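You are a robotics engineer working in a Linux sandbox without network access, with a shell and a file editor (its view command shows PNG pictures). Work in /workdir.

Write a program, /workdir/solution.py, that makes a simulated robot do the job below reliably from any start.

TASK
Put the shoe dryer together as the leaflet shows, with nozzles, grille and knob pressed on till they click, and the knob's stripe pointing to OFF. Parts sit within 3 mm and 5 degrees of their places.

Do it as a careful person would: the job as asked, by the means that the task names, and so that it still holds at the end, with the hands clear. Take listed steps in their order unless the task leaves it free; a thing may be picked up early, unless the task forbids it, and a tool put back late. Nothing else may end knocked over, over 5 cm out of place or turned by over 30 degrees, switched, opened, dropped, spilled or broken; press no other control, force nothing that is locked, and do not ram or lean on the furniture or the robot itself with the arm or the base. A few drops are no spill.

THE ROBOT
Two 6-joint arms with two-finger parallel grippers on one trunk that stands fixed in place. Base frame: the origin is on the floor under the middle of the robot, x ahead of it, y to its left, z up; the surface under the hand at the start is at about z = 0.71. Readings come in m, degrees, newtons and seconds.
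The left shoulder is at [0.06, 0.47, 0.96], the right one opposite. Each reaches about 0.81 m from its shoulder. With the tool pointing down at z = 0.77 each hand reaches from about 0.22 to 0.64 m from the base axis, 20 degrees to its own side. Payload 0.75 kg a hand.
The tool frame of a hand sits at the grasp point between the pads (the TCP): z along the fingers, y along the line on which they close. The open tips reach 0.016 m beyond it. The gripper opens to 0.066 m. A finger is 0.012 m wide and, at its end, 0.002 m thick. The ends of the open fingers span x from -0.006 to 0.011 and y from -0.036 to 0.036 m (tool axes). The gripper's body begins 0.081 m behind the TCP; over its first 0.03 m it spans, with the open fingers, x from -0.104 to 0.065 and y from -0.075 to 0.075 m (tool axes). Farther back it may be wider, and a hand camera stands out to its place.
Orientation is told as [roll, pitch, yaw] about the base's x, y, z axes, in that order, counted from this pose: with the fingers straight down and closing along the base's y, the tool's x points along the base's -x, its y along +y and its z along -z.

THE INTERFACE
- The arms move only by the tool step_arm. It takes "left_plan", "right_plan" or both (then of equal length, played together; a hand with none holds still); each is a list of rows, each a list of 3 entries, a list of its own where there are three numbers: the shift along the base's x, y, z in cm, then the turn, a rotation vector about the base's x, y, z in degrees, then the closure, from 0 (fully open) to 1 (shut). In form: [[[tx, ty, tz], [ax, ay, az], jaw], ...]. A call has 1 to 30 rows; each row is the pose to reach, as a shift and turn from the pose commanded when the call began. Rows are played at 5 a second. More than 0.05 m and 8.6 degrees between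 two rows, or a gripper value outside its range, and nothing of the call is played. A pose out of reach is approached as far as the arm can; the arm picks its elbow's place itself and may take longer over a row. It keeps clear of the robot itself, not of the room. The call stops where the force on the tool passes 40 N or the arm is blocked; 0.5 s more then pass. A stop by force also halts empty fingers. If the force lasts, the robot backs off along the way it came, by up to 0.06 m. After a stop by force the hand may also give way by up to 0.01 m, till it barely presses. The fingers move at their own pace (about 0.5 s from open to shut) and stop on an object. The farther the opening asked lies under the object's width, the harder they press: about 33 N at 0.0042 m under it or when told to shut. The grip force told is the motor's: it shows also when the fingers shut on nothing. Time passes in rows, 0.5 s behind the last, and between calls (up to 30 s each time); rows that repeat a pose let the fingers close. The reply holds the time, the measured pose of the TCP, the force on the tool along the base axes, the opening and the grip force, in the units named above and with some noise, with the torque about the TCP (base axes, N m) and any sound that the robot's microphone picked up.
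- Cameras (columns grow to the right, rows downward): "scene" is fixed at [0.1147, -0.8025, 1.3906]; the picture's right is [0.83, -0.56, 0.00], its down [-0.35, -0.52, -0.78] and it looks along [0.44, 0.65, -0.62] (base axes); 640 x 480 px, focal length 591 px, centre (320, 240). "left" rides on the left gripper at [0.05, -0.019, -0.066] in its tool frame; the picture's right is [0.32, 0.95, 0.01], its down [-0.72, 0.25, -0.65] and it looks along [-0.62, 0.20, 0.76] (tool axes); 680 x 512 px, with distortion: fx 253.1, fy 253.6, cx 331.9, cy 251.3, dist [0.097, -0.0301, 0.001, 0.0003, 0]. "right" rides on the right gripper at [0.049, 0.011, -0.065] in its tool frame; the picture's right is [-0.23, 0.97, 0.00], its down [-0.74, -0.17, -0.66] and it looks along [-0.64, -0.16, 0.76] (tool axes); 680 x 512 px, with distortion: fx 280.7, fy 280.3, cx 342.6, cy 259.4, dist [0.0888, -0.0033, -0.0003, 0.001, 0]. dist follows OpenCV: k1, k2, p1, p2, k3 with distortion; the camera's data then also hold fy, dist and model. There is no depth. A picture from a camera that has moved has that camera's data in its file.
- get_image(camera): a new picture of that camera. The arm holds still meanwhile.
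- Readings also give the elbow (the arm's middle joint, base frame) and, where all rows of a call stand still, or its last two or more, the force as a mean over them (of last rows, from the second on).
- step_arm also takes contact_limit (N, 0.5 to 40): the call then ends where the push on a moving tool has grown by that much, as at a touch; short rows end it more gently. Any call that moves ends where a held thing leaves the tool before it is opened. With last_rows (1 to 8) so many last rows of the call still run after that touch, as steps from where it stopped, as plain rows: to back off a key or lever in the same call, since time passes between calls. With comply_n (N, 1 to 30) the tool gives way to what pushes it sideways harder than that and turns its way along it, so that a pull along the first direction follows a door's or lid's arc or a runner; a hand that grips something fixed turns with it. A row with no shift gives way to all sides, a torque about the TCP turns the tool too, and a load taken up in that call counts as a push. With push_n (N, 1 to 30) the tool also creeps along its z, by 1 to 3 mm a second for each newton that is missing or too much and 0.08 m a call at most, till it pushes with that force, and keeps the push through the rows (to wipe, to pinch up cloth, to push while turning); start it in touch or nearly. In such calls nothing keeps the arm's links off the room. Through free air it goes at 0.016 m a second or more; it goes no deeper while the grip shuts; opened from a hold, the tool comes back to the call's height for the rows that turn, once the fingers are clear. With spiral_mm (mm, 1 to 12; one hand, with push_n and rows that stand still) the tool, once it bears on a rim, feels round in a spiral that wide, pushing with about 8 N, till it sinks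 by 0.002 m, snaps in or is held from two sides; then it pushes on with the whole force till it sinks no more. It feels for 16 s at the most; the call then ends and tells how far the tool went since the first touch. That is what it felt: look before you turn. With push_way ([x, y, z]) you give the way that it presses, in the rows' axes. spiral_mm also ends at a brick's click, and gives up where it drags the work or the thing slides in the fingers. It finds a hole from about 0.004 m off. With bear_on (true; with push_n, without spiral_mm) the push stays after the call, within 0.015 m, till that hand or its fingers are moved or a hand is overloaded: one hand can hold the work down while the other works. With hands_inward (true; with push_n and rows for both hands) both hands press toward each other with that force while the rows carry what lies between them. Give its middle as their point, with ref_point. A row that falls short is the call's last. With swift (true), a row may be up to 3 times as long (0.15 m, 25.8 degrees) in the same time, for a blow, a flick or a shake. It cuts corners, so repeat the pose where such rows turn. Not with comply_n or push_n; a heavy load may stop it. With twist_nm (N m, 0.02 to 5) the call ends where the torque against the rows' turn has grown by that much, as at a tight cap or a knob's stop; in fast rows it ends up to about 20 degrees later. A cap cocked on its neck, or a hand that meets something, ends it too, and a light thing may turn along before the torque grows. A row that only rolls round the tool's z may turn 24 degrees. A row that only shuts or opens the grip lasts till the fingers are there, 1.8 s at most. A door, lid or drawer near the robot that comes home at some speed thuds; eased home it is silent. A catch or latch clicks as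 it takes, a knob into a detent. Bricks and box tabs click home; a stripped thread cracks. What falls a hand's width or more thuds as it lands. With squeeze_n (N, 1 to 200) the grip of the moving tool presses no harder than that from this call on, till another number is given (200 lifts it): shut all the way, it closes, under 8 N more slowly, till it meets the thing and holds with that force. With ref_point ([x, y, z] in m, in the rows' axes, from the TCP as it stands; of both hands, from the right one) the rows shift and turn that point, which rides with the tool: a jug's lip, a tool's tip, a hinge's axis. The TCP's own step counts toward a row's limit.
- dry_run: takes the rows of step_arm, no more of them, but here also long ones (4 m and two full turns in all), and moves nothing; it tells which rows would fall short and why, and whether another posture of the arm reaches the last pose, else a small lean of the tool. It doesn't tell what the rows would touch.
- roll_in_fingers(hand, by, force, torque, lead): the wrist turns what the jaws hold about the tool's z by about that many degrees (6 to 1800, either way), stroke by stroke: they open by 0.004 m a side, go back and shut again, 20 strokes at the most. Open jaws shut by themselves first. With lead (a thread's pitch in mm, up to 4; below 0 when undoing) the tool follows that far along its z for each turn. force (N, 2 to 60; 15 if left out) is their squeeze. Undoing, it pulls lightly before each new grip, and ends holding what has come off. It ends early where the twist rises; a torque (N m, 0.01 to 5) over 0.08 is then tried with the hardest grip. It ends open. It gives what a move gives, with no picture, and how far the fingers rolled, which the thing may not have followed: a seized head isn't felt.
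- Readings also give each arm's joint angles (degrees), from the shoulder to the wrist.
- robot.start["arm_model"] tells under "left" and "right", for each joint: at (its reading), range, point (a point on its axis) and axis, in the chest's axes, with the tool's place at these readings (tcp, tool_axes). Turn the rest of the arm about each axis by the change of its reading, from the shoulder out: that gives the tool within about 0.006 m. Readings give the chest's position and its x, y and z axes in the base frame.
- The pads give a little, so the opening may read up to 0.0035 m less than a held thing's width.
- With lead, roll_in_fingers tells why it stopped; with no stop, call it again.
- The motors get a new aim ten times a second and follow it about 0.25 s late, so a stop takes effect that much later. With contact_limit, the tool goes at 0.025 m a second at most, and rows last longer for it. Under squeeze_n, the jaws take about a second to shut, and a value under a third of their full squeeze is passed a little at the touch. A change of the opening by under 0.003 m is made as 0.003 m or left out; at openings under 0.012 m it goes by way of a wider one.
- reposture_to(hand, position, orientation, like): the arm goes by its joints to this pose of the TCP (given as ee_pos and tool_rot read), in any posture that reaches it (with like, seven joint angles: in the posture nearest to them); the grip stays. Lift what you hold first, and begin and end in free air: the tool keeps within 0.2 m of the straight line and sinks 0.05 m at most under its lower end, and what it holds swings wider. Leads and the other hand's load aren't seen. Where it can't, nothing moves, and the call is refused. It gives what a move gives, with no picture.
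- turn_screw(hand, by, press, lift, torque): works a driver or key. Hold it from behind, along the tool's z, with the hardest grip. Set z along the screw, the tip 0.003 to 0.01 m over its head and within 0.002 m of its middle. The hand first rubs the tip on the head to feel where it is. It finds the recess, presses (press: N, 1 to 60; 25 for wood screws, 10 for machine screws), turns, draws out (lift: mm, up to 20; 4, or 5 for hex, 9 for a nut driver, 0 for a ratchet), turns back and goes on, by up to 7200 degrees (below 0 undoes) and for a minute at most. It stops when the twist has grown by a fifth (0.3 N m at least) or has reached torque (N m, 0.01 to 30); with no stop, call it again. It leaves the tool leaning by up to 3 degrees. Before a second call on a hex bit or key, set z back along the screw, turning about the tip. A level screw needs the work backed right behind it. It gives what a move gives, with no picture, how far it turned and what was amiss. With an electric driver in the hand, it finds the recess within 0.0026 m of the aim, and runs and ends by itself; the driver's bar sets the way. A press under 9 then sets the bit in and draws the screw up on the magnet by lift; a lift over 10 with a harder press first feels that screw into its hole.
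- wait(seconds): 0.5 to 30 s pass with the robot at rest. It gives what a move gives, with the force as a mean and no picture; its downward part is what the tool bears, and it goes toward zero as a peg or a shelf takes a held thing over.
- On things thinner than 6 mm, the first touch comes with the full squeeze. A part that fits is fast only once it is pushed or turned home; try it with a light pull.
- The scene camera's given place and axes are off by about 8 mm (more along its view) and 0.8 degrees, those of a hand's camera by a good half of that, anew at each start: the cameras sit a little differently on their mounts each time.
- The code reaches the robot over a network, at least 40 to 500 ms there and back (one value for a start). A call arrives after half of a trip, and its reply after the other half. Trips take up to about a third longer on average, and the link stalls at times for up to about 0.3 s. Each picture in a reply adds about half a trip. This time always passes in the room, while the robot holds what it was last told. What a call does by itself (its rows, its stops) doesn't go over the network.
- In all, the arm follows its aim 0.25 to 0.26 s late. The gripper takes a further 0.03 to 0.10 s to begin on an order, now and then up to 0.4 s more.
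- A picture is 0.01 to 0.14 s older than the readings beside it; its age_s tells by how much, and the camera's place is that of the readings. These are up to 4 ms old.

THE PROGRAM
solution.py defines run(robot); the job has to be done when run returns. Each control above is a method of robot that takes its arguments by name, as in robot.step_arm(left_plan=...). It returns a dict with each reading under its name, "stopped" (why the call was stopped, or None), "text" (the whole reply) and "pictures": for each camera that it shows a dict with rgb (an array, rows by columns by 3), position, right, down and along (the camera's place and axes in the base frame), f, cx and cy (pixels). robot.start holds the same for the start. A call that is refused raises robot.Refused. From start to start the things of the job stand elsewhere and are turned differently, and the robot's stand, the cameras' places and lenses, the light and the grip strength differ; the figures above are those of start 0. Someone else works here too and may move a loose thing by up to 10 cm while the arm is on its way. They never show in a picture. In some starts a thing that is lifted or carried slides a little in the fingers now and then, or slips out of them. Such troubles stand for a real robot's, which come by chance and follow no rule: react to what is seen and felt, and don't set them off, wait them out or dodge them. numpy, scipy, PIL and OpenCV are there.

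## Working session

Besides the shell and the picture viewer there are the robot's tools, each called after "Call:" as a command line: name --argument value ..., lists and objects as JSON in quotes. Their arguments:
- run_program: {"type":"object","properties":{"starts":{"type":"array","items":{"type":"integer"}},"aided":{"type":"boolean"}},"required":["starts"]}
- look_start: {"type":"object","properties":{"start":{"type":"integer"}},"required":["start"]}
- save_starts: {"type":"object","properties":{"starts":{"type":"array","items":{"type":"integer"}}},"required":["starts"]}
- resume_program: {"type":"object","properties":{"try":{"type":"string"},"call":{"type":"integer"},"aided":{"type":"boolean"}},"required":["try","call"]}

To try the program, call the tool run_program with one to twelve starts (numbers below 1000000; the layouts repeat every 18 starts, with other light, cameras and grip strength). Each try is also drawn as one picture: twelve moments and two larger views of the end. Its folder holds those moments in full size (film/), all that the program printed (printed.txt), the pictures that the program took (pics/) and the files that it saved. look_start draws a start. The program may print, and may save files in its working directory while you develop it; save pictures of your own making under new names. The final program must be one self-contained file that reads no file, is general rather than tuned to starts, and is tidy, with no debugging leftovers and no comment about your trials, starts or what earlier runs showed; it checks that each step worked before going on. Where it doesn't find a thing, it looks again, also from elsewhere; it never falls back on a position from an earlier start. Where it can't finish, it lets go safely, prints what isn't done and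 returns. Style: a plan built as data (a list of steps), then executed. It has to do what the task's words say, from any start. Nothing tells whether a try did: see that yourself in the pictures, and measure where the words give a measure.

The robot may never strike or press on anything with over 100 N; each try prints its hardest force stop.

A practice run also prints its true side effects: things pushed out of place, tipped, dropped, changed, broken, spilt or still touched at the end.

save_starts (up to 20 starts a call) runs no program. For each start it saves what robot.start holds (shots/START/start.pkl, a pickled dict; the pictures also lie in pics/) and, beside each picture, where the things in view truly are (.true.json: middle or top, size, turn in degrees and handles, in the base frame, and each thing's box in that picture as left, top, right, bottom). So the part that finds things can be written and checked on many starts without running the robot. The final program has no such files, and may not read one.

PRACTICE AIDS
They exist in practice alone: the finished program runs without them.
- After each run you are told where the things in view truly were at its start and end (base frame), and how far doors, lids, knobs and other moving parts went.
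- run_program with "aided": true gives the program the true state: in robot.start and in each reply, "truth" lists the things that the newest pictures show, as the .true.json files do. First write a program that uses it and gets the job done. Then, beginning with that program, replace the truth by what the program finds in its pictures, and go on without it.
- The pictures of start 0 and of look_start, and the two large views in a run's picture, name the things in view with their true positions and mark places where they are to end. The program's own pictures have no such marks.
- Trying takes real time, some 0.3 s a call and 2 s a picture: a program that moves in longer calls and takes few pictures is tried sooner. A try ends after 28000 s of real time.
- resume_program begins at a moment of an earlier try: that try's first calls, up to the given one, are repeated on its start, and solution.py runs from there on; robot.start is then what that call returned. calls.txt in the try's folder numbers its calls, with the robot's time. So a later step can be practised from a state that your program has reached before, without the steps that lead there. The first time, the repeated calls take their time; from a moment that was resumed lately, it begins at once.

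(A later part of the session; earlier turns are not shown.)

Call:
run_program --starts '[76,77,78,79,80,81,82,83,84,85,86,87]' --aided true

```text
start 76: the program ran to its end; ended at 777 s after 346 calls; force stops 0; side effects: none; picture: runs/019_start76/film.png
truly, at the start (base frame, m): shoe dryer middle [0.556, -0.096, 0.75], turned -84.0 degrees; drip cup middle [0.432, 0.281, 0.725], turned 179.0 degrees; air pipe middle [0.599, 0.275, 0.775], turned -97.0 degrees; drip cup middle [0.531, 0.125, 0.725], turned -84.0 degrees; air pipe middle [0.627, 0.14, 0.775], turned -151.0 degrees; drip cup middle [0.604, -0.329, 0.725], turned 8.0 degrees; air pipe middle [0.662, -0.321, 0.775], turned 32.0 degrees; drip cup middle [0.435, -0.265, 0.725], turned -121.0 degrees; air pipe middle [0.652, -0.435, 0.775], turned 86.0 degrees; air filter middle [0.419, 0.193, 0.725], turned -130.0 degrees; scent cartridge middle [0.443, -0.35, 0.735], turned 51.0 degrees; air nozzle middle [0.317, 0.315, 0.726], turned -171.0 degrees; air nozzle middle [0.563, 0.335, 0.726], turned 87.0 degrees; air nozzle middle [0.597, -0.424, 0.734], turned -50.0 degrees; air nozzle middle [0.529, -0.434, 0.739], turned 8.0 degrees; filter grille middle [0.396, 0.11, 0.727], turned -84.0 degrees
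truly, at the end (base frame, m): shoe dryer middle [0.647, -0.078, 0.75], turned -87.0 degrees; drip cup middle [0.432, 0.281, 0.725], turned 179.0 degrees; air pipe middle [0.599, 0.275, 0.775], turned -97.0 degrees; drip cup middle [0.531, 0.125, 0.725], turned -84.0 degrees; air pipe middle [0.627, 0.14, 0.775], turned -151.0 degrees; drip cup middle [0.604, -0.329, 0.725], turned 8.0 degrees; air pipe middle [0.662, -0.321, 0.775], turned 32.0 degrees; drip cup middle [0.435, -0.265, 0.725], turned -121.0 degrees; air pipe middle [0.652, -0.435, 0.775], turned 86.0 degrees; air filter middle [0.419, 0.193, 0.725], turned -130.0 degrees; scent cartridge middle [0.443, -0.35, 0.735], turned 51.0 degrees; air nozzle middle [0.317, 0.315, 0.726], turned -171.0 degrees; air nozzle middle [0.563, 0.335, 0.726], turned 87.0 degrees; air nozzle middle [0.597, -0.424, 0.734], turned -50.0 degrees; air nozzle middle [0.529, -0.434, 0.739], turned 8.0 degrees; filter grille middle [0.396, 0.11, 0.727], turned -84.0 degrees
Setback: the pictures of the base don't agree
Setback: the dryer's base was not found
Setback: the dryer's base was not found
Setback: the dryer's base was not found
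Setback: the dryer's base was not found
Setback: the dryer's base was not found
Not done: find the base and the parts; scent cartridge into its slot; air filter into its well; knob onto its shaft; knob's stripe to OFF; grille over the filter; drip cups round the sockets; air pipes into the sockets; nozzles onto the pipes; look the dryer over
cpu 137 s, calls 346

start 77: the program ran to its end; ended at 1376 s after 652 calls; force stops 0; side effects: none; picture: runs/019_start77/film.png
truly, at the start (base frame, m): shoe dryer middle [0.497, -0.068, 0.757], turned -94.0 degrees; drip cup middle [0.396, 0.255, 0.733], turned -172.0 degrees; air pipe middle [0.618, 0.238, 0.782], turned -86.0 degrees; drip cup middle [0.514, 0.158, 0.733], turned -94.0 degrees; air pipe middle [0.591, 0.167, 0.782], turned 117.0 degrees; drip cup middle [0.287, -0.349, 0.733], turned 173.0 degrees; air pipe middle [0.545, -0.301, 0.782], turned -10.0 degrees; drip cup middle [0.417, -0.392, 0.733], turned 66.0 degrees; air pipe middle [0.532, -0.374, 0.782], turned -163.0 degrees; air filter middle [0.329, 0.327, 0.729], turned -167.0 degrees; scent cartridge middle [0.296, -0.219, 0.743], turned -101.0 degrees; air nozzle middle [0.431, 0.414, 0.734], turned -157.0 degrees; air nozzle middle [0.438, 0.164, 0.747], turned -94.0 degrees; air nozzle middle [0.443, -0.242, 0.742], turned -168.0 degrees; air nozzle middle [0.358, -0.354, 0.747], turned -96.0 degrees; filter grille middle [0.368, 0.169, 0.735], turned -94.0 degrees
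truly, at the end (base frame, m): shoe dryer middle [0.497, -0.068, 0.757], turned -94.0 degrees; drip cup middle [0.542, 0.018, 0.78], turned -116.0 degrees; air pipe middle [0.541, 0.018, 0.829], turned -134.0 degrees; drip cup middle [0.537, -0.041, 0.78], turned -177.0 degrees; air pipe middle [0.538, -0.041, 0.829], turned 70.0 degrees; drip cup middle [0.528, -0.161, 0.78], turned 90.0 degrees; air pipe middle [0.533, -0.101, 0.829], turned -2.0 degrees; drip cup middle [0.533, -0.1, 0.78], turned 2.0 degrees; air pipe middle [0.529, -0.16, 0.829], turned -144.0 degrees; air filter middle [0.463, 0.006, 0.781], turned -68.0 degrees; scent cartridge middle [0.458, -0.066, 0.792], turned 87.0 degrees; air nozzle middle [0.538, -0.041, 0.897], turned 149.0 degrees; air nozzle middle [0.541, 0.018, 0.897], turned 174.0 degrees; air nozzle middle [0.533, -0.101, 0.897], turned -127.0 degrees; air nozzle middle [0.529, -0.16, 0.897], turned 146.0 degrees; filter grille middle [0.463, 0.007, 0.783], turned -150.0 degrees
The shoe dryer is assembled.
cpu 115 s, calls 652

start 78: the program ran to its end; ended at 1561 s after 775 calls; force stops 0; side effects: none; picture: runs/019_start78/film.png
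truly, at the start (base frame, m): shoe dryer middle [0.459, -0.177, 0.75], turned -96.0 degrees; drip cup middle [0.478, 0.211, 0.724], turned -82.0 degrees; air pipe middle [0.555, 0.14, 0.774], turned 73.0 degrees; drip cup middle [0.48, 0.048, 0.724], turned -96.0 degrees; air pipe middle [0.558, 0.022, 0.774], turned -149.0 degrees; drip cup middle [0.271, -0.287, 0.716], turned -19.0 degrees; air pipe middle [0.508, -0.394, 0.774], turned -174.0 degrees; drip cup middle [0.46, -0.493, 0.724], turned -62.0 degrees; air pipe middle [0.525, -0.504, 0.774], turned 90.0 degrees; air filter middle [0.309, 0.197, 0.72], turned -56.0 degrees; scent cartridge middle [0.238, -0.413, 0.722], turned 7.0 degrees; air nozzle middle [0.344, 0.314, 0.726], turned -165.0 degrees; air nozzle middle [0.411, 0.055, 0.739], turned -96.0 degrees; air nozzle middle [0.392, -0.456, 0.734], turned -176.0 degrees; air nozzle middle [0.306, -0.459, 0.734], turned 157.0 degrees; filter grille middle [0.347, 0.061, 0.726], turned -96.0 degrees
truly, at the end (base frame, m): shoe dryer middle [0.459, -0.177, 0.75], turned -96.0 degrees; drip cup middle [0.501, -0.151, 0.773], turned -74.0 degrees; air pipe middle [0.507, -0.09, 0.824], turned 104.0 degrees; drip cup middle [0.507, -0.09, 0.773], turned 150.0 degrees; air pipe middle [0.502, -0.15, 0.824], turned -119.0 degrees; drip cup middle [0.496, -0.211, 0.773], turned -14.0 degrees; air pipe middle [0.489, -0.273, 0.824], turned -161.0 degrees; drip cup middle [0.49, -0.273, 0.773], turned -151.0 degrees; air pipe middle [0.495, -0.212, 0.824], turned 121.0 degrees; air filter middle [0.426, -0.099, 0.774], turned 15.0 degrees; scent cartridge middle [0.42, -0.173, 0.784], turned 84.0 degrees; air nozzle middle [0.507, -0.09, 0.894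], turned 166.0 degrees; air nozzle middle [0.502, -0.15, 0.894], turned -86.0 degrees; air nozzle middle [0.489, -0.273, 0.894], turned -74.0 degrees; air nozzle middle [0.495, -0.212, 0.894], turned -103.0 degrees; filter grille middle [0.426, -0.099, 0.776], turned -68.0 degrees
The shoe dryer is assembled.
cpu 123 s, calls 775

start 79: the program ran to its end; ended at 1323 s after 652 calls; force stops 0; side effects: none; picture: runs/019_start79/film.png
truly, at the start (base frame, m): shoe dryer middle [0.474, -0.06, 0.745], turned -87.0 degrees; drip cup middle [0.287, 0.388, 0.713], turned -64.0 degrees; air pipe middle [0.523, 0.272, 0.768], turned 29.0 degrees; drip cup middle [0.461, 0.166, 0.72], turned -87.0 degrees; air pipe middle [0.548, 0.18, 0.768], turned -166.0 degrees; drip cup middle [0.446, -0.231, 0.72], turned -173.0 degrees; air pipe middle [0.582, -0.269, 0.768], turned 44.0 degrees; drip cup middle [0.509, -0.376, 0.72], turned -80.0 degrees; air pipe middle [0.561, -0.41, 0.768], turned -33.0 degrees; air filter middle [0.407, 0.396, 0.713], turned -76.0 degrees; scent cartridge middle [0.44, -0.349, 0.731], turned 177.0 degrees; air nozzle middle [0.315, 0.235, 0.73], turned 74.0 degrees; air nozzle middle [0.392, 0.163, 0.734], turned -87.0 degrees; air nozzle middle [0.359, -0.267, 0.73], turned -86.0 degrees; air nozzle middle [0.301, -0.277, 0.722], turned 180.0 degrees; filter grille middle [0.329, 0.159, 0.723], turned -87.0 degrees
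truly, at the end (base frame, m): shoe dryer middle [0.474, -0.059, 0.745], turned -87.0 degrees; drip cup middle [0.507, 0.03, 0.767], turned 136.0 degrees; air pipe middle [0.507, 0.03, 0.815], turned -23.0 degrees; drip cup middle [0.51, -0.029, 0.767], turned -174.0 degrees; air pipe middle [0.51, -0.028, 0.815], turned 142.0 degrees; drip cup middle [0.513, -0.087, 0.767], turned 145.0 degrees; air pipe middle [0.513, -0.086, 0.815], turned 60.0 degrees; drip cup middle [0.516, -0.144, 0.767], turned -48.0 degrees; air pipe middle [0.516, -0.145, 0.815], turned -10.0 degrees; air filter middle [0.433, 0.009, 0.768], turned -23.0 degrees; scent cartridge middle [0.436, -0.062, 0.778], turned -87.0 degrees; air nozzle middle [0.51, -0.028, 0.881], turned 161.0 degrees; air nozzle middle [0.507, 0.03, 0.881], turned -39.0 degrees; air nozzle middle [0.513, -0.086, 0.881], turned 173.0 degrees; air nozzle middle [0.516, -0.145, 0.881], turned -93.0 degrees; filter grille middle [0.433, 0.009, 0.77], turned -153.0 degrees
The shoe dryer is assembled.
cpu 108 s, calls 652

start 80: the program ran to its end; ended at 1574 s after 737 calls; force stops 0; side effects: none; picture: runs/019_start80/film.png
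truly, at the start (base frame, m): shoe dryer middle [0.544, -0.097, 0.753], turned -87.0 degrees; drip cup middle [0.529, 0.273, 0.727], turned -69.0 degrees; air pipe middle [0.605, 0.234, 0.778], turned 74.0 degrees; drip cup middle [0.532, 0.131, 0.727], turned -87.0 degrees; air pipe middle [0.626, 0.158, 0.778], turned 11.0 degrees; drip cup middle [0.585, -0.324, 0.727], turned 4.0 degrees; air pipe middle [0.67, -0.329, 0.778], turned 47.0 degrees; drip cup middle [0.558, -0.427, 0.727], turned 180.0 degrees; air pipe middle [0.656, -0.438, 0.778], turned 109.0 degrees; air filter middle [0.428, 0.184, 0.728], turned 17.0 degrees; scent cartridge middle [0.361, -0.377, 0.73], turned -54.0 degrees; air nozzle middle [0.476, 0.344, 0.73], turned -168.0 degrees; air nozzle middle [0.457, 0.127, 0.742], turned -87.0 degrees; air nozzle middle [0.489, -0.363, 0.737], turned 141.0 degrees; air nozzle middle [0.545, -0.246, 0.736], turned 121.0 degrees; filter grille middle [0.388, 0.123, 0.73], turned -87.0 degrees
truly, at the end (base frame, m): shoe dryer middle [0.543, -0.097, 0.753], turned -87.0 degrees; drip cup middle [0.578, -0.003, 0.777], turned -171.0 degrees; air pipe middle [0.588, -0.186, 0.827], turned 12.0 degrees; drip cup middle [0.581, -0.064, 0.777], turned -63.0 degrees; air pipe middle [0.577, -0.003, 0.827], turned 30.0 degrees; drip cup middle [0.585, -0.125, 0.777], turned 87.0 degrees; air pipe middle [0.581, -0.065, 0.827], turned 97.0 degrees; drip cup middle [0.588, -0.186, 0.777], turned -102.0 degrees; air pipe middle [0.585, -0.126, 0.827], turned 146.0 degrees; air filter middle [0.5, -0.026, 0.777], turned 75.0 degrees; scent cartridge middle [0.504, -0.099, 0.788], turned -86.0 degrees; air nozzle middle [0.577, -0.003, 0.896], turned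 131.0 degrees; air nozzle middle [0.588, -0.187, 0.896], turned -128.0 degrees; air nozzle middle [0.585, -0.126, 0.896], turned -130.0 degrees; air nozzle middle [0.581, -0.065, 0.896], turned -166.0 degrees; filter grille middle [0.5, -0.026, 0.779], turned -154.0 degrees
The shoe dryer is assembled.
cpu 117 s, calls 737

start 81: the program ran to its end; ended at 2018 s after 798 calls; force stops 0; side effects: none; picture: runs/019_start81/film.png
truly, at the start (base frame, m): shoe dryer middle [0.47, 0.063, 0.761], turned -84.0 degrees; drip cup middle [0.4, 0.447, 0.735], turned 19.0 degrees; air pipe middle [0.492, 0.4, 0.785], turned -32.0 degrees; drip cup middle [0.446, 0.29, 0.735], turned -84.0 degrees; air pipe middle [0.51, 0.315, 0.785], turned -80.0 degrees; drip cup middle [0.477, -0.15, 0.735], turned 117.0 degrees; air pipe middle [0.565, -0.125, 0.785], turned 30.0 degrees; drip cup middle [0.534, -0.229, 0.735], turned 65.0 degrees; air pipe middle [0.594, -0.212, 0.785], turned 155.0 degrees; air filter middle [0.315, 0.339, 0.736], turned 156.0 degrees; scent cartridge middle [0.387, -0.263, 0.746], turned -102.0 degrees; air nozzle middle [0.262, 0.451, 0.74], turned 129.0 degrees; air nozzle middle [0.377, 0.283, 0.75], turned -84.0 degrees; air nozzle middle [0.387, -0.13, 0.745], turned 103.0 degrees; air nozzle middle [0.44, -0.236, 0.75], turned 57.0 degrees; filter grille middle [0.314, 0.277, 0.738], turned -84.0 degrees
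truly, at the end (base frame, m): shoe dryer middle [0.47, 0.063, 0.761], turned -84.0 degrees; drip cup middle [0.498, 0.157, 0.785], turned -11.0 degrees; air pipe middle [0.499, 0.157, 0.834], turned -94.0 degrees; drip cup middle [0.505, 0.097, 0.785], turned -114.0 degrees; air pipe middle [0.505, 0.097, 0.834], turned -103.0 degrees; drip cup middle [0.518, -0.024, 0.785], turned 160.0 degrees; air pipe middle [0.517, -0.023, 0.834], turned 25.0 degrees; drip cup middle [0.512, 0.037, 0.785], turned 137.0 degrees; air pipe middle [0.511, 0.037, 0.834], turned 140.0 degrees; air filter middle [0.423, 0.132, 0.785], turned 169.0 degrees; scent cartridge middle [0.431, 0.059, 0.795], turned -84.0 degrees; air nozzle middle [0.506, 0.097, 0.903], turned 172.0 degrees; air nozzle middle [0.5, 0.157, 0.902], turned -35.0 degrees; air nozzle middle [0.511, 0.037, 0.902], turned -151.0 degrees; air nozzle middle [0.517, -0.023, 0.902], turned 0.0 degrees; filter grille middle [0.424, 0.132, 0.787], turned -105.0 degrees
Setback: the drip cup is no longer where it was
The shoe dryer is assembled.
cpu 160 s, calls 798

start 82: the program ran to its end; ended at 1448 s after 725 calls; force stops 0; side effects: none; picture: runs/019_start82/film.png
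truly, at the start (base frame, m): shoe dryer middle [0.435, -0.114, 0.748], turned -93.0 degrees; drip cup middle [0.35, 0.264, 0.723], turned 159.0 degrees; air pipe middle [0.522, 0.195, 0.772], turned -140.0 degrees; drip cup middle [0.447, 0.11, 0.723], turned -93.0 degrees; air pipe middle [0.527, 0.124, 0.772], turned 134.0 degrees; drip cup middle [0.371, -0.382, 0.723], turned 41.0 degrees; air pipe middle [0.559, -0.323, 0.772], turned -45.0 degrees; drip cup middle [0.446, -0.45, 0.723], turned 77.0 degrees; air pipe middle [0.53, -0.428, 0.772], turned 11.0 degrees; air filter middle [0.481, 0.247, 0.723], turned 19.0 degrees; scent cartridge middle [0.39, -0.267, 0.733], turned 126.0 degrees; air nozzle middle [0.424, 0.319, 0.724], turned -180.0 degrees; air nozzle middle [0.568, 0.093, 0.732], turned -104.0 degrees; air nozzle middle [0.226, -0.265, 0.724], turned 29.0 degrees; air nozzle middle [0.228, -0.437, 0.724], turned 91.0 degrees; filter grille middle [0.304, 0.117, 0.725], turned -93.0 degrees
truly, at the end (base frame, m): shoe dryer middle [0.435, -0.114, 0.748], turned -93.0 degrees; drip cup middle [0.476, -0.086, 0.771], turned 116.0 degrees; air pipe middle [0.475, -0.086, 0.821], turned -88.0 degrees; drip cup middle [0.479, -0.025, 0.771], turned -164.0 degrees; air pipe middle [0.478, -0.025, 0.821], turned 145.0 degrees; drip cup middle [0.469, -0.207, 0.771], turned 111.0 degrees; air pipe middle [0.472, -0.146, 0.821], turned -25.0 degrees; drip cup middle [0.472, -0.147, 0.771], turned 154.0 degrees; air pipe middle [0.469, -0.207, 0.821], turned 34.0 degrees; air filter middle [0.399, -0.04, 0.771], turned 65.0 degrees; scent cartridge middle [0.396, -0.112, 0.782], turned -92.0 degrees; air nozzle middle [0.475, -0.086, 0.889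], turned -178.0 degrees; air nozzle middle [0.478, -0.025, 0.889], turned 88.0 degrees; air nozzle middle [0.469, -0.207, 0.889], turned -53.0 degrees; air nozzle middle [0.473, -0.146, 0.889], turned -89.0 degrees; filter grille middle [0.399, -0.039, 0.773], turned -159.0 degrees
Setback: the drip cup is no longer where it was
The shoe dryer is assembled.
cpu 145 s, calls 725

start 83: the program ran to its end; ended at 1441 s after 631 calls; force stops 0; side effects: none; picture: runs/019_start83/film.png
truly, at the start (base frame, m): shoe dryer middle [0.426, -0.169, 0.761], turned -93.0 degrees; drip cup middle [0.448, 0.163, 0.736], turned -37.0 degrees; air pipe middle [0.516, 0.183, 0.786], turned -32.0 degrees; drip cup middle [0.44, 0.056, 0.736], turned -93.0 degrees; air pipe middle [0.519, 0.04, 0.786], turned 84.0 degrees; drip cup middle [0.284, -0.34, 0.736], turned 69.0 degrees; air pipe middle [0.48, -0.431, 0.786], turned 69.0 degrees; drip cup middle [0.42, -0.516, 0.736], turned -116.0 degrees; air pipe middle [0.497, -0.541, 0.786], turned 34.0 degrees; air filter middle [0.369, 0.198, 0.737], turned -68.0 degrees; scent cartridge middle [0.396, -0.308, 0.739], turned -180.0 degrees; air nozzle middle [0.291, 0.354, 0.738], turned -97.0 degrees; air nozzle middle [0.364, 0.061, 0.751], turned -93.0 degrees; air nozzle middle [0.425, -0.409, 0.746], turned -58.0 degrees; air nozzle middle [0.322, -0.41, 0.746], turned 29.0 degrees; filter grille middle [0.294, 0.065, 0.739], turned -93.0 degrees
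truly, at the end (base frame, m): shoe dryer middle [0.426, -0.169, 0.761], turned -93.0 degrees; drip cup middle [0.471, -0.079, 0.785], turned -132.0 degrees; air pipe middle [0.47, -0.079, 0.835], turned -101.0 degrees; drip cup middle [0.46, -0.262, 0.785], turned 154.0 degrees; air pipe middle [0.467, -0.14, 0.835], turned 11.0 degrees; drip cup middle [0.464, -0.202, 0.785], turned 85.0 degrees; air pipe middle [0.464, -0.202, 0.835], turned 97.0 degrees; drip cup middle [0.467, -0.141, 0.785], turned -10.0 degrees; air pipe middle [0.461, -0.262, 0.835], turned 74.0 degrees; air filter middle [0.39, -0.093, 0.786], turned -163.0 degrees; scent cartridge middle [0.386, -0.167, 0.796], turned -93.0 degrees; air nozzle middle [0.47, -0.08, 0.905], turned 148.0 degrees; air nozzle middle [0.461, -0.262, 0.904], turned -125.0 degrees; air nozzle middle [0.467, -0.14, 0.904], turned 126.0 degrees; air nozzle middle [0.464, -0.202, 0.904], turned 116.0 degrees; filter grille middle [0.391, -0.093, 0.788], turned -94.0 degrees
The shoe dryer is assembled.
cpu 117 s, calls 631

start 84: the program ran to its end; ended at 1377 s after 657 calls; force stops 0; side effects: none; picture: runs/019_start84/film.png
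truly, at the start (base frame, m): shoe dryer middle [0.478, 0.05, 0.752], turned -87.0 degrees; drip cup middle [0.467, 0.348, 0.727], turned 87.0 degrees; air pipe middle [0.548, 0.374, 0.777], turned 107.0 degrees; drip cup middle [0.467, 0.273, 0.727], turned -87.0 degrees; air pipe middle [0.538, 0.278, 0.777], turned 138.0 degrees; drip cup middle [0.37, -0.22, 0.727], turned -72.0 degrees; air pipe middle [0.543, -0.15, 0.777], turned -118.0 degrees; drip cup middle [0.494, -0.298, 0.727], turned 173.0 degrees; air pipe middle [0.596, -0.245, 0.777], turned 91.0 degrees; air filter middle [0.327, 0.443, 0.728], turned 84.0 degrees; scent cartridge middle [0.313, -0.254, 0.73], turned -83.0 degrees; air nozzle middle [0.361, 0.419, 0.737], turned -124.0 degrees; air nozzle middle [0.395, 0.27, 0.742], turned -87.0 degrees; air nozzle middle [0.311, -0.086, 0.729], turned -47.0 degrees; air nozzle middle [0.48, -0.139, 0.737], turned -145.0 degrees; filter grille middle [0.329, 0.266, 0.73], turned -87.0 degrees
truly, at the end (base frame, m): shoe dryer middle [0.478, 0.05, 0.752], turned -87.0 degrees; drip cup middle [0.512, 0.142, 0.775], turned 143.0 degrees; air pipe middle [0.512, 0.142, 0.824], turned 81.0 degrees; drip cup middle [0.515, 0.082, 0.775], turned 177.0 degrees; air pipe middle [0.515, 0.082, 0.824], turned 126.0 degrees; drip cup middle [0.521, -0.038, 0.775], turned 109.0 degrees; air pipe middle [0.518, 0.022, 0.824], turned -137.0 degrees; drip cup middle [0.518, 0.023, 0.775], turned 117.0 degrees; air pipe middle [0.521, -0.038, 0.824], turned 97.0 degrees; air filter middle [0.436, 0.12, 0.776], turned 93.0 degrees; scent cartridge middle [0.439, 0.048, 0.786], turned 93.0 degrees; air nozzle middle [0.518, 0.022, 0.892], turned 176.0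 degrees; air nozzle middle [0.512, 0.142, 0.892], turned -177.0 degrees; air nozzle middle [0.515, 0.082, 0.892], turned -156.0 degrees; air nozzle middle [0.521, -0.038, 0.892], turned -78.0 degrees; filter grille middle [0.436, 0.12, 0.778], turned -109.0 degrees
The shoe dryer is assembled.
cpu 139 s, calls 657

start 85: the program ran to its end; ended at 1263 s after 635 calls; force stops 0; side effects: none; picture: runs/019_start85/film.png
truly, at the start (base frame, m): shoe dryer middle [0.484, -0.053, 0.745], turned -85.0 degrees; drip cup middle [0.374, 0.367, 0.711], turned 17.0 degrees; air pipe middle [0.518, 0.276, 0.77], turned -85.0 degrees; drip cup middle [0.464, 0.173, 0.719], turned -85.0 degrees; air pipe middle [0.552, 0.187, 0.77], turned -131.0 degrees; drip cup middle [0.5, -0.299, 0.719], turned 165.0 degrees; air pipe middle [0.57, -0.308, 0.77], turned 28.0 degrees; drip cup middle [0.439, -0.381, 0.719], turned 0.0 degrees; air pipe middle [0.601, -0.381, 0.77], turned 84.0 degrees; air filter middle [0.32, 0.233, 0.719], turned 15.0 degrees; scent cartridge middle [0.511, -0.208, 0.722], turned 175.0 degrees; air nozzle middle [0.414, 0.248, 0.729], turned 150.0 degrees; air nozzle middle [0.395, 0.168, 0.734], turned -85.0 degrees; air nozzle middle [0.284, -0.379, 0.721], turned 46.0 degrees; air nozzle middle [0.383, -0.39, 0.729], turned -53.0 degrees; filter grille middle [0.332, 0.163, 0.721], turned -85.0 degrees
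truly, at the end (base frame, m): shoe dryer middle [0.484, -0.053, 0.745], turned -85.0 degrees; drip cup middle [0.521, -0.02, 0.769], turned 76.0 degrees; air pipe middle [0.522, -0.019, 0.82], turned -66.0 degrees; drip cup middle [0.517, 0.042, 0.769], turned -155.0 degrees; air pipe middle [0.517, 0.042, 0.82], turned -138.0 degrees; drip cup middle [0.531, -0.142, 0.769], turned 171.0 degrees; air pipe middle [0.526, -0.081, 0.82], turned 53.0 degrees; drip cup middle [0.527, -0.081, 0.769], turned -163.0 degrees; air pipe middle [0.531, -0.142, 0.82], turned 103.0 degrees; air filter middle [0.438, 0.017, 0.77], turned 101.0 degrees; scent cartridge middle [0.445, -0.057, 0.78], turned 95.0 degrees; air nozzle middle [0.522, -0.019, 0.89], turned 136.0 degrees; air nozzle middle [0.517, 0.042, 0.889], turned -33.0 degrees; air nozzle middle [0.531, -0.142, 0.889], turned 28.0 degrees; air nozzle middle [0.526, -0.081, 0.89], turned -179.0 degrees; filter grille middle [0.439, 0.018, 0.772], turned -163.0 degrees
The shoe dryer is assembled.
cpu 119 s, calls 635

start 86: the program ran to its end; ended at 1440 s after 695 calls; force stops 0; side effects: none; picture: runs/019_start86/film.png
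truly, at the start (base frame, m): shoe dryer middle [0.485, -0.021, 0.752], turned -90.0 degrees; drip cup middle [0.403, 0.287, 0.728], turned 91.0 degrees; air pipe middle [0.571, 0.294, 0.777], turned -21.0 degrees; drip cup middle [0.486, 0.204, 0.728], turned -90.0 degrees; air pipe middle [0.566, 0.225, 0.777], turned -35.0 degrees; drip cup middle [0.483, -0.286, 0.728], turned -44.0 degrees; air pipe middle [0.6, -0.262, 0.777], turned 155.0 degrees; drip cup middle [0.354, -0.244, 0.728], turned -144.0 degrees; air pipe middle [0.561, -0.361, 0.777], turned 21.0 degrees; air filter middle [0.314, 0.29, 0.728], turned 61.0 degrees; scent cartridge middle [0.519, -0.381, 0.738], turned -173.0 degrees; air nozzle middle [0.402, 0.429, 0.729], turned 31.0 degrees; air nozzle middle [0.409, 0.204, 0.742], turned -90.0 degrees; air nozzle middle [0.43, -0.204, 0.737], turned 43.0 degrees; air nozzle middle [0.375, -0.297, 0.737], turned -57.0 degrees; filter grille middle [0.34, 0.204, 0.73], turned -90.0 degrees
truly, at the end (base frame, m): shoe dryer middle [0.485, -0.021, 0.752], turned -90.0 degrees; drip cup middle [0.523, 0.008, 0.775], turned 159.0 degrees; air pipe middle [0.523, 0.069, 0.824], turned -47.0 degrees; drip cup middle [0.523, 0.069, 0.775], turned -162.0 degrees; air pipe middle [0.524, 0.009, 0.824], turned -84.0 degrees; drip cup middle [0.523, -0.051, 0.775], turned 43.0 degrees; air pipe middle [0.524, -0.05, 0.824], turned 161.0 degrees; drip cup middle [0.524, -0.111, 0.775], turned 61.0 degrees; air pipe middle [0.524, -0.11, 0.824], turned 47.0 degrees; air filter middle [0.447, 0.051, 0.776], turned 164.0 degrees; scent cartridge middle [0.447, -0.021, 0.786], turned -89.0 degrees; air nozzle middle [0.524, -0.05, 0.892], turned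 156.0 degrees; air nozzle middle [0.523, 0.069, 0.892], turned -26.0 degrees; air nozzle middle [0.524, -0.11, 0.892], turned -112.0 degrees; air nozzle middle [0.524, 0.009, 0.892], turned 173.0 degrees; filter grille middle [0.446, 0.051, 0.778], turned -174.0 degrees
The shoe dryer is assembled.
cpu 136 s, calls 695

start 87: the program ran to its end; ended at 1744 s after 754 calls; force stops 0; side effects: none; picture: runs/019_start87/film.png
truly, at the start (base frame, m): shoe dryer middle [0.54, -0.13, 0.76], turned -92.0 degrees; drip cup middle [0.477, 0.223, 0.736], turned -164.0 degrees; air pipe middle [0.574, 0.197, 0.785], turned 156.0 degrees; drip cup middle [0.498, 0.1, 0.736], turned -89.0 degrees; air pipe middle [0.563, 0.104, 0.785], turned -71.0 degrees; drip cup middle [0.354, -0.284, 0.732], turned 45.0 degrees; air pipe middle [0.582, -0.32, 0.785], turned -112.0 degrees; drip cup middle [0.323, -0.372, 0.733], turned 50.0 degrees; air pipe middle [0.602, -0.466, 0.785], turned -60.0 degrees; air filter middle [0.308, 0.167, 0.733], turned 26.0 degrees; scent cartridge middle [0.391, -0.426, 0.746], turned 49.0 degrees; air nozzle middle [0.424, 0.339, 0.737], turned 159.0 degrees; air nozzle middle [0.424, 0.099, 0.75], turned -89.0 degrees; air nozzle middle [0.505, -0.376, 0.745], turned -102.0 degrees; air nozzle middle [0.444, -0.47, 0.745], turned 12.0 degrees; filter grille middle [0.356, 0.099, 0.738], turned -89.0 degrees
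truly, at the end (base frame, m): shoe dryer middle [0.54, -0.13, 0.76], turned -92.0 degrees; drip cup middle [0.576, -0.221, 0.784], turned 92.0 degrees; air pipe middle [0.578, -0.162, 0.833], turned 93.0 degrees; drip cup middle [0.579, -0.161, 0.784], turned -64.0 degrees; air pipe middle [0.582, -0.041, 0.833], turned -148.0 degrees; drip cup middle [0.58, -0.101, 0.784], turned -1.0 degrees; air pipe middle [0.58, -0.101, 0.833], turned -69.0 degrees; drip cup middle [0.581, -0.041, 0.784], turned -78.0 degrees; air pipe middle [0.576, -0.222, 0.833], turned -27.0 degrees; air filter middle [0.504, -0.056, 0.784], turned 161.0 degrees; scent cartridge middle [0.501, -0.129, 0.795], turned 89.0 degrees; air nozzle middle [0.582, -0.041, 0.901], turned 107.0 degrees; air nozzle middle [0.58, -0.101, 0.902], turned -121.0 degrees; air nozzle middle [0.576, -0.222, 0.901], turned 147.0 degrees; air nozzle middle [0.578, -0.162, 0.901], turned -171.0 degrees; filter grille middle [0.503, -0.056, 0.786], turned -68.0 degrees
Setback: the drip cup is no longer where it was
The shoe dryer is assembled.
cpu 135 s, calls 754
```

```bash
cd /workdir && cp -r src dev/src_run019 && wc -l src/*.py && ls runs | tail -15
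```

```text
    93 src/a_head.py
   232 src/b_arm.py
   224 src/c_view.py
   317 src/d_shape.py
   225 src/e_find.py
   233 src/f_room.py
   168 src/g_plan.py
   152 src/h_scout.py
   377 src/i_fitter.py
    62 src/j_run.py
  2083 total
017_start74
017_start75
018_start68
019_start76
019_start77
019_start78
019_start79
019_start80
019_start81
019_start82
019_start83
019_start84
019_start85
019_start86
019_start87
```

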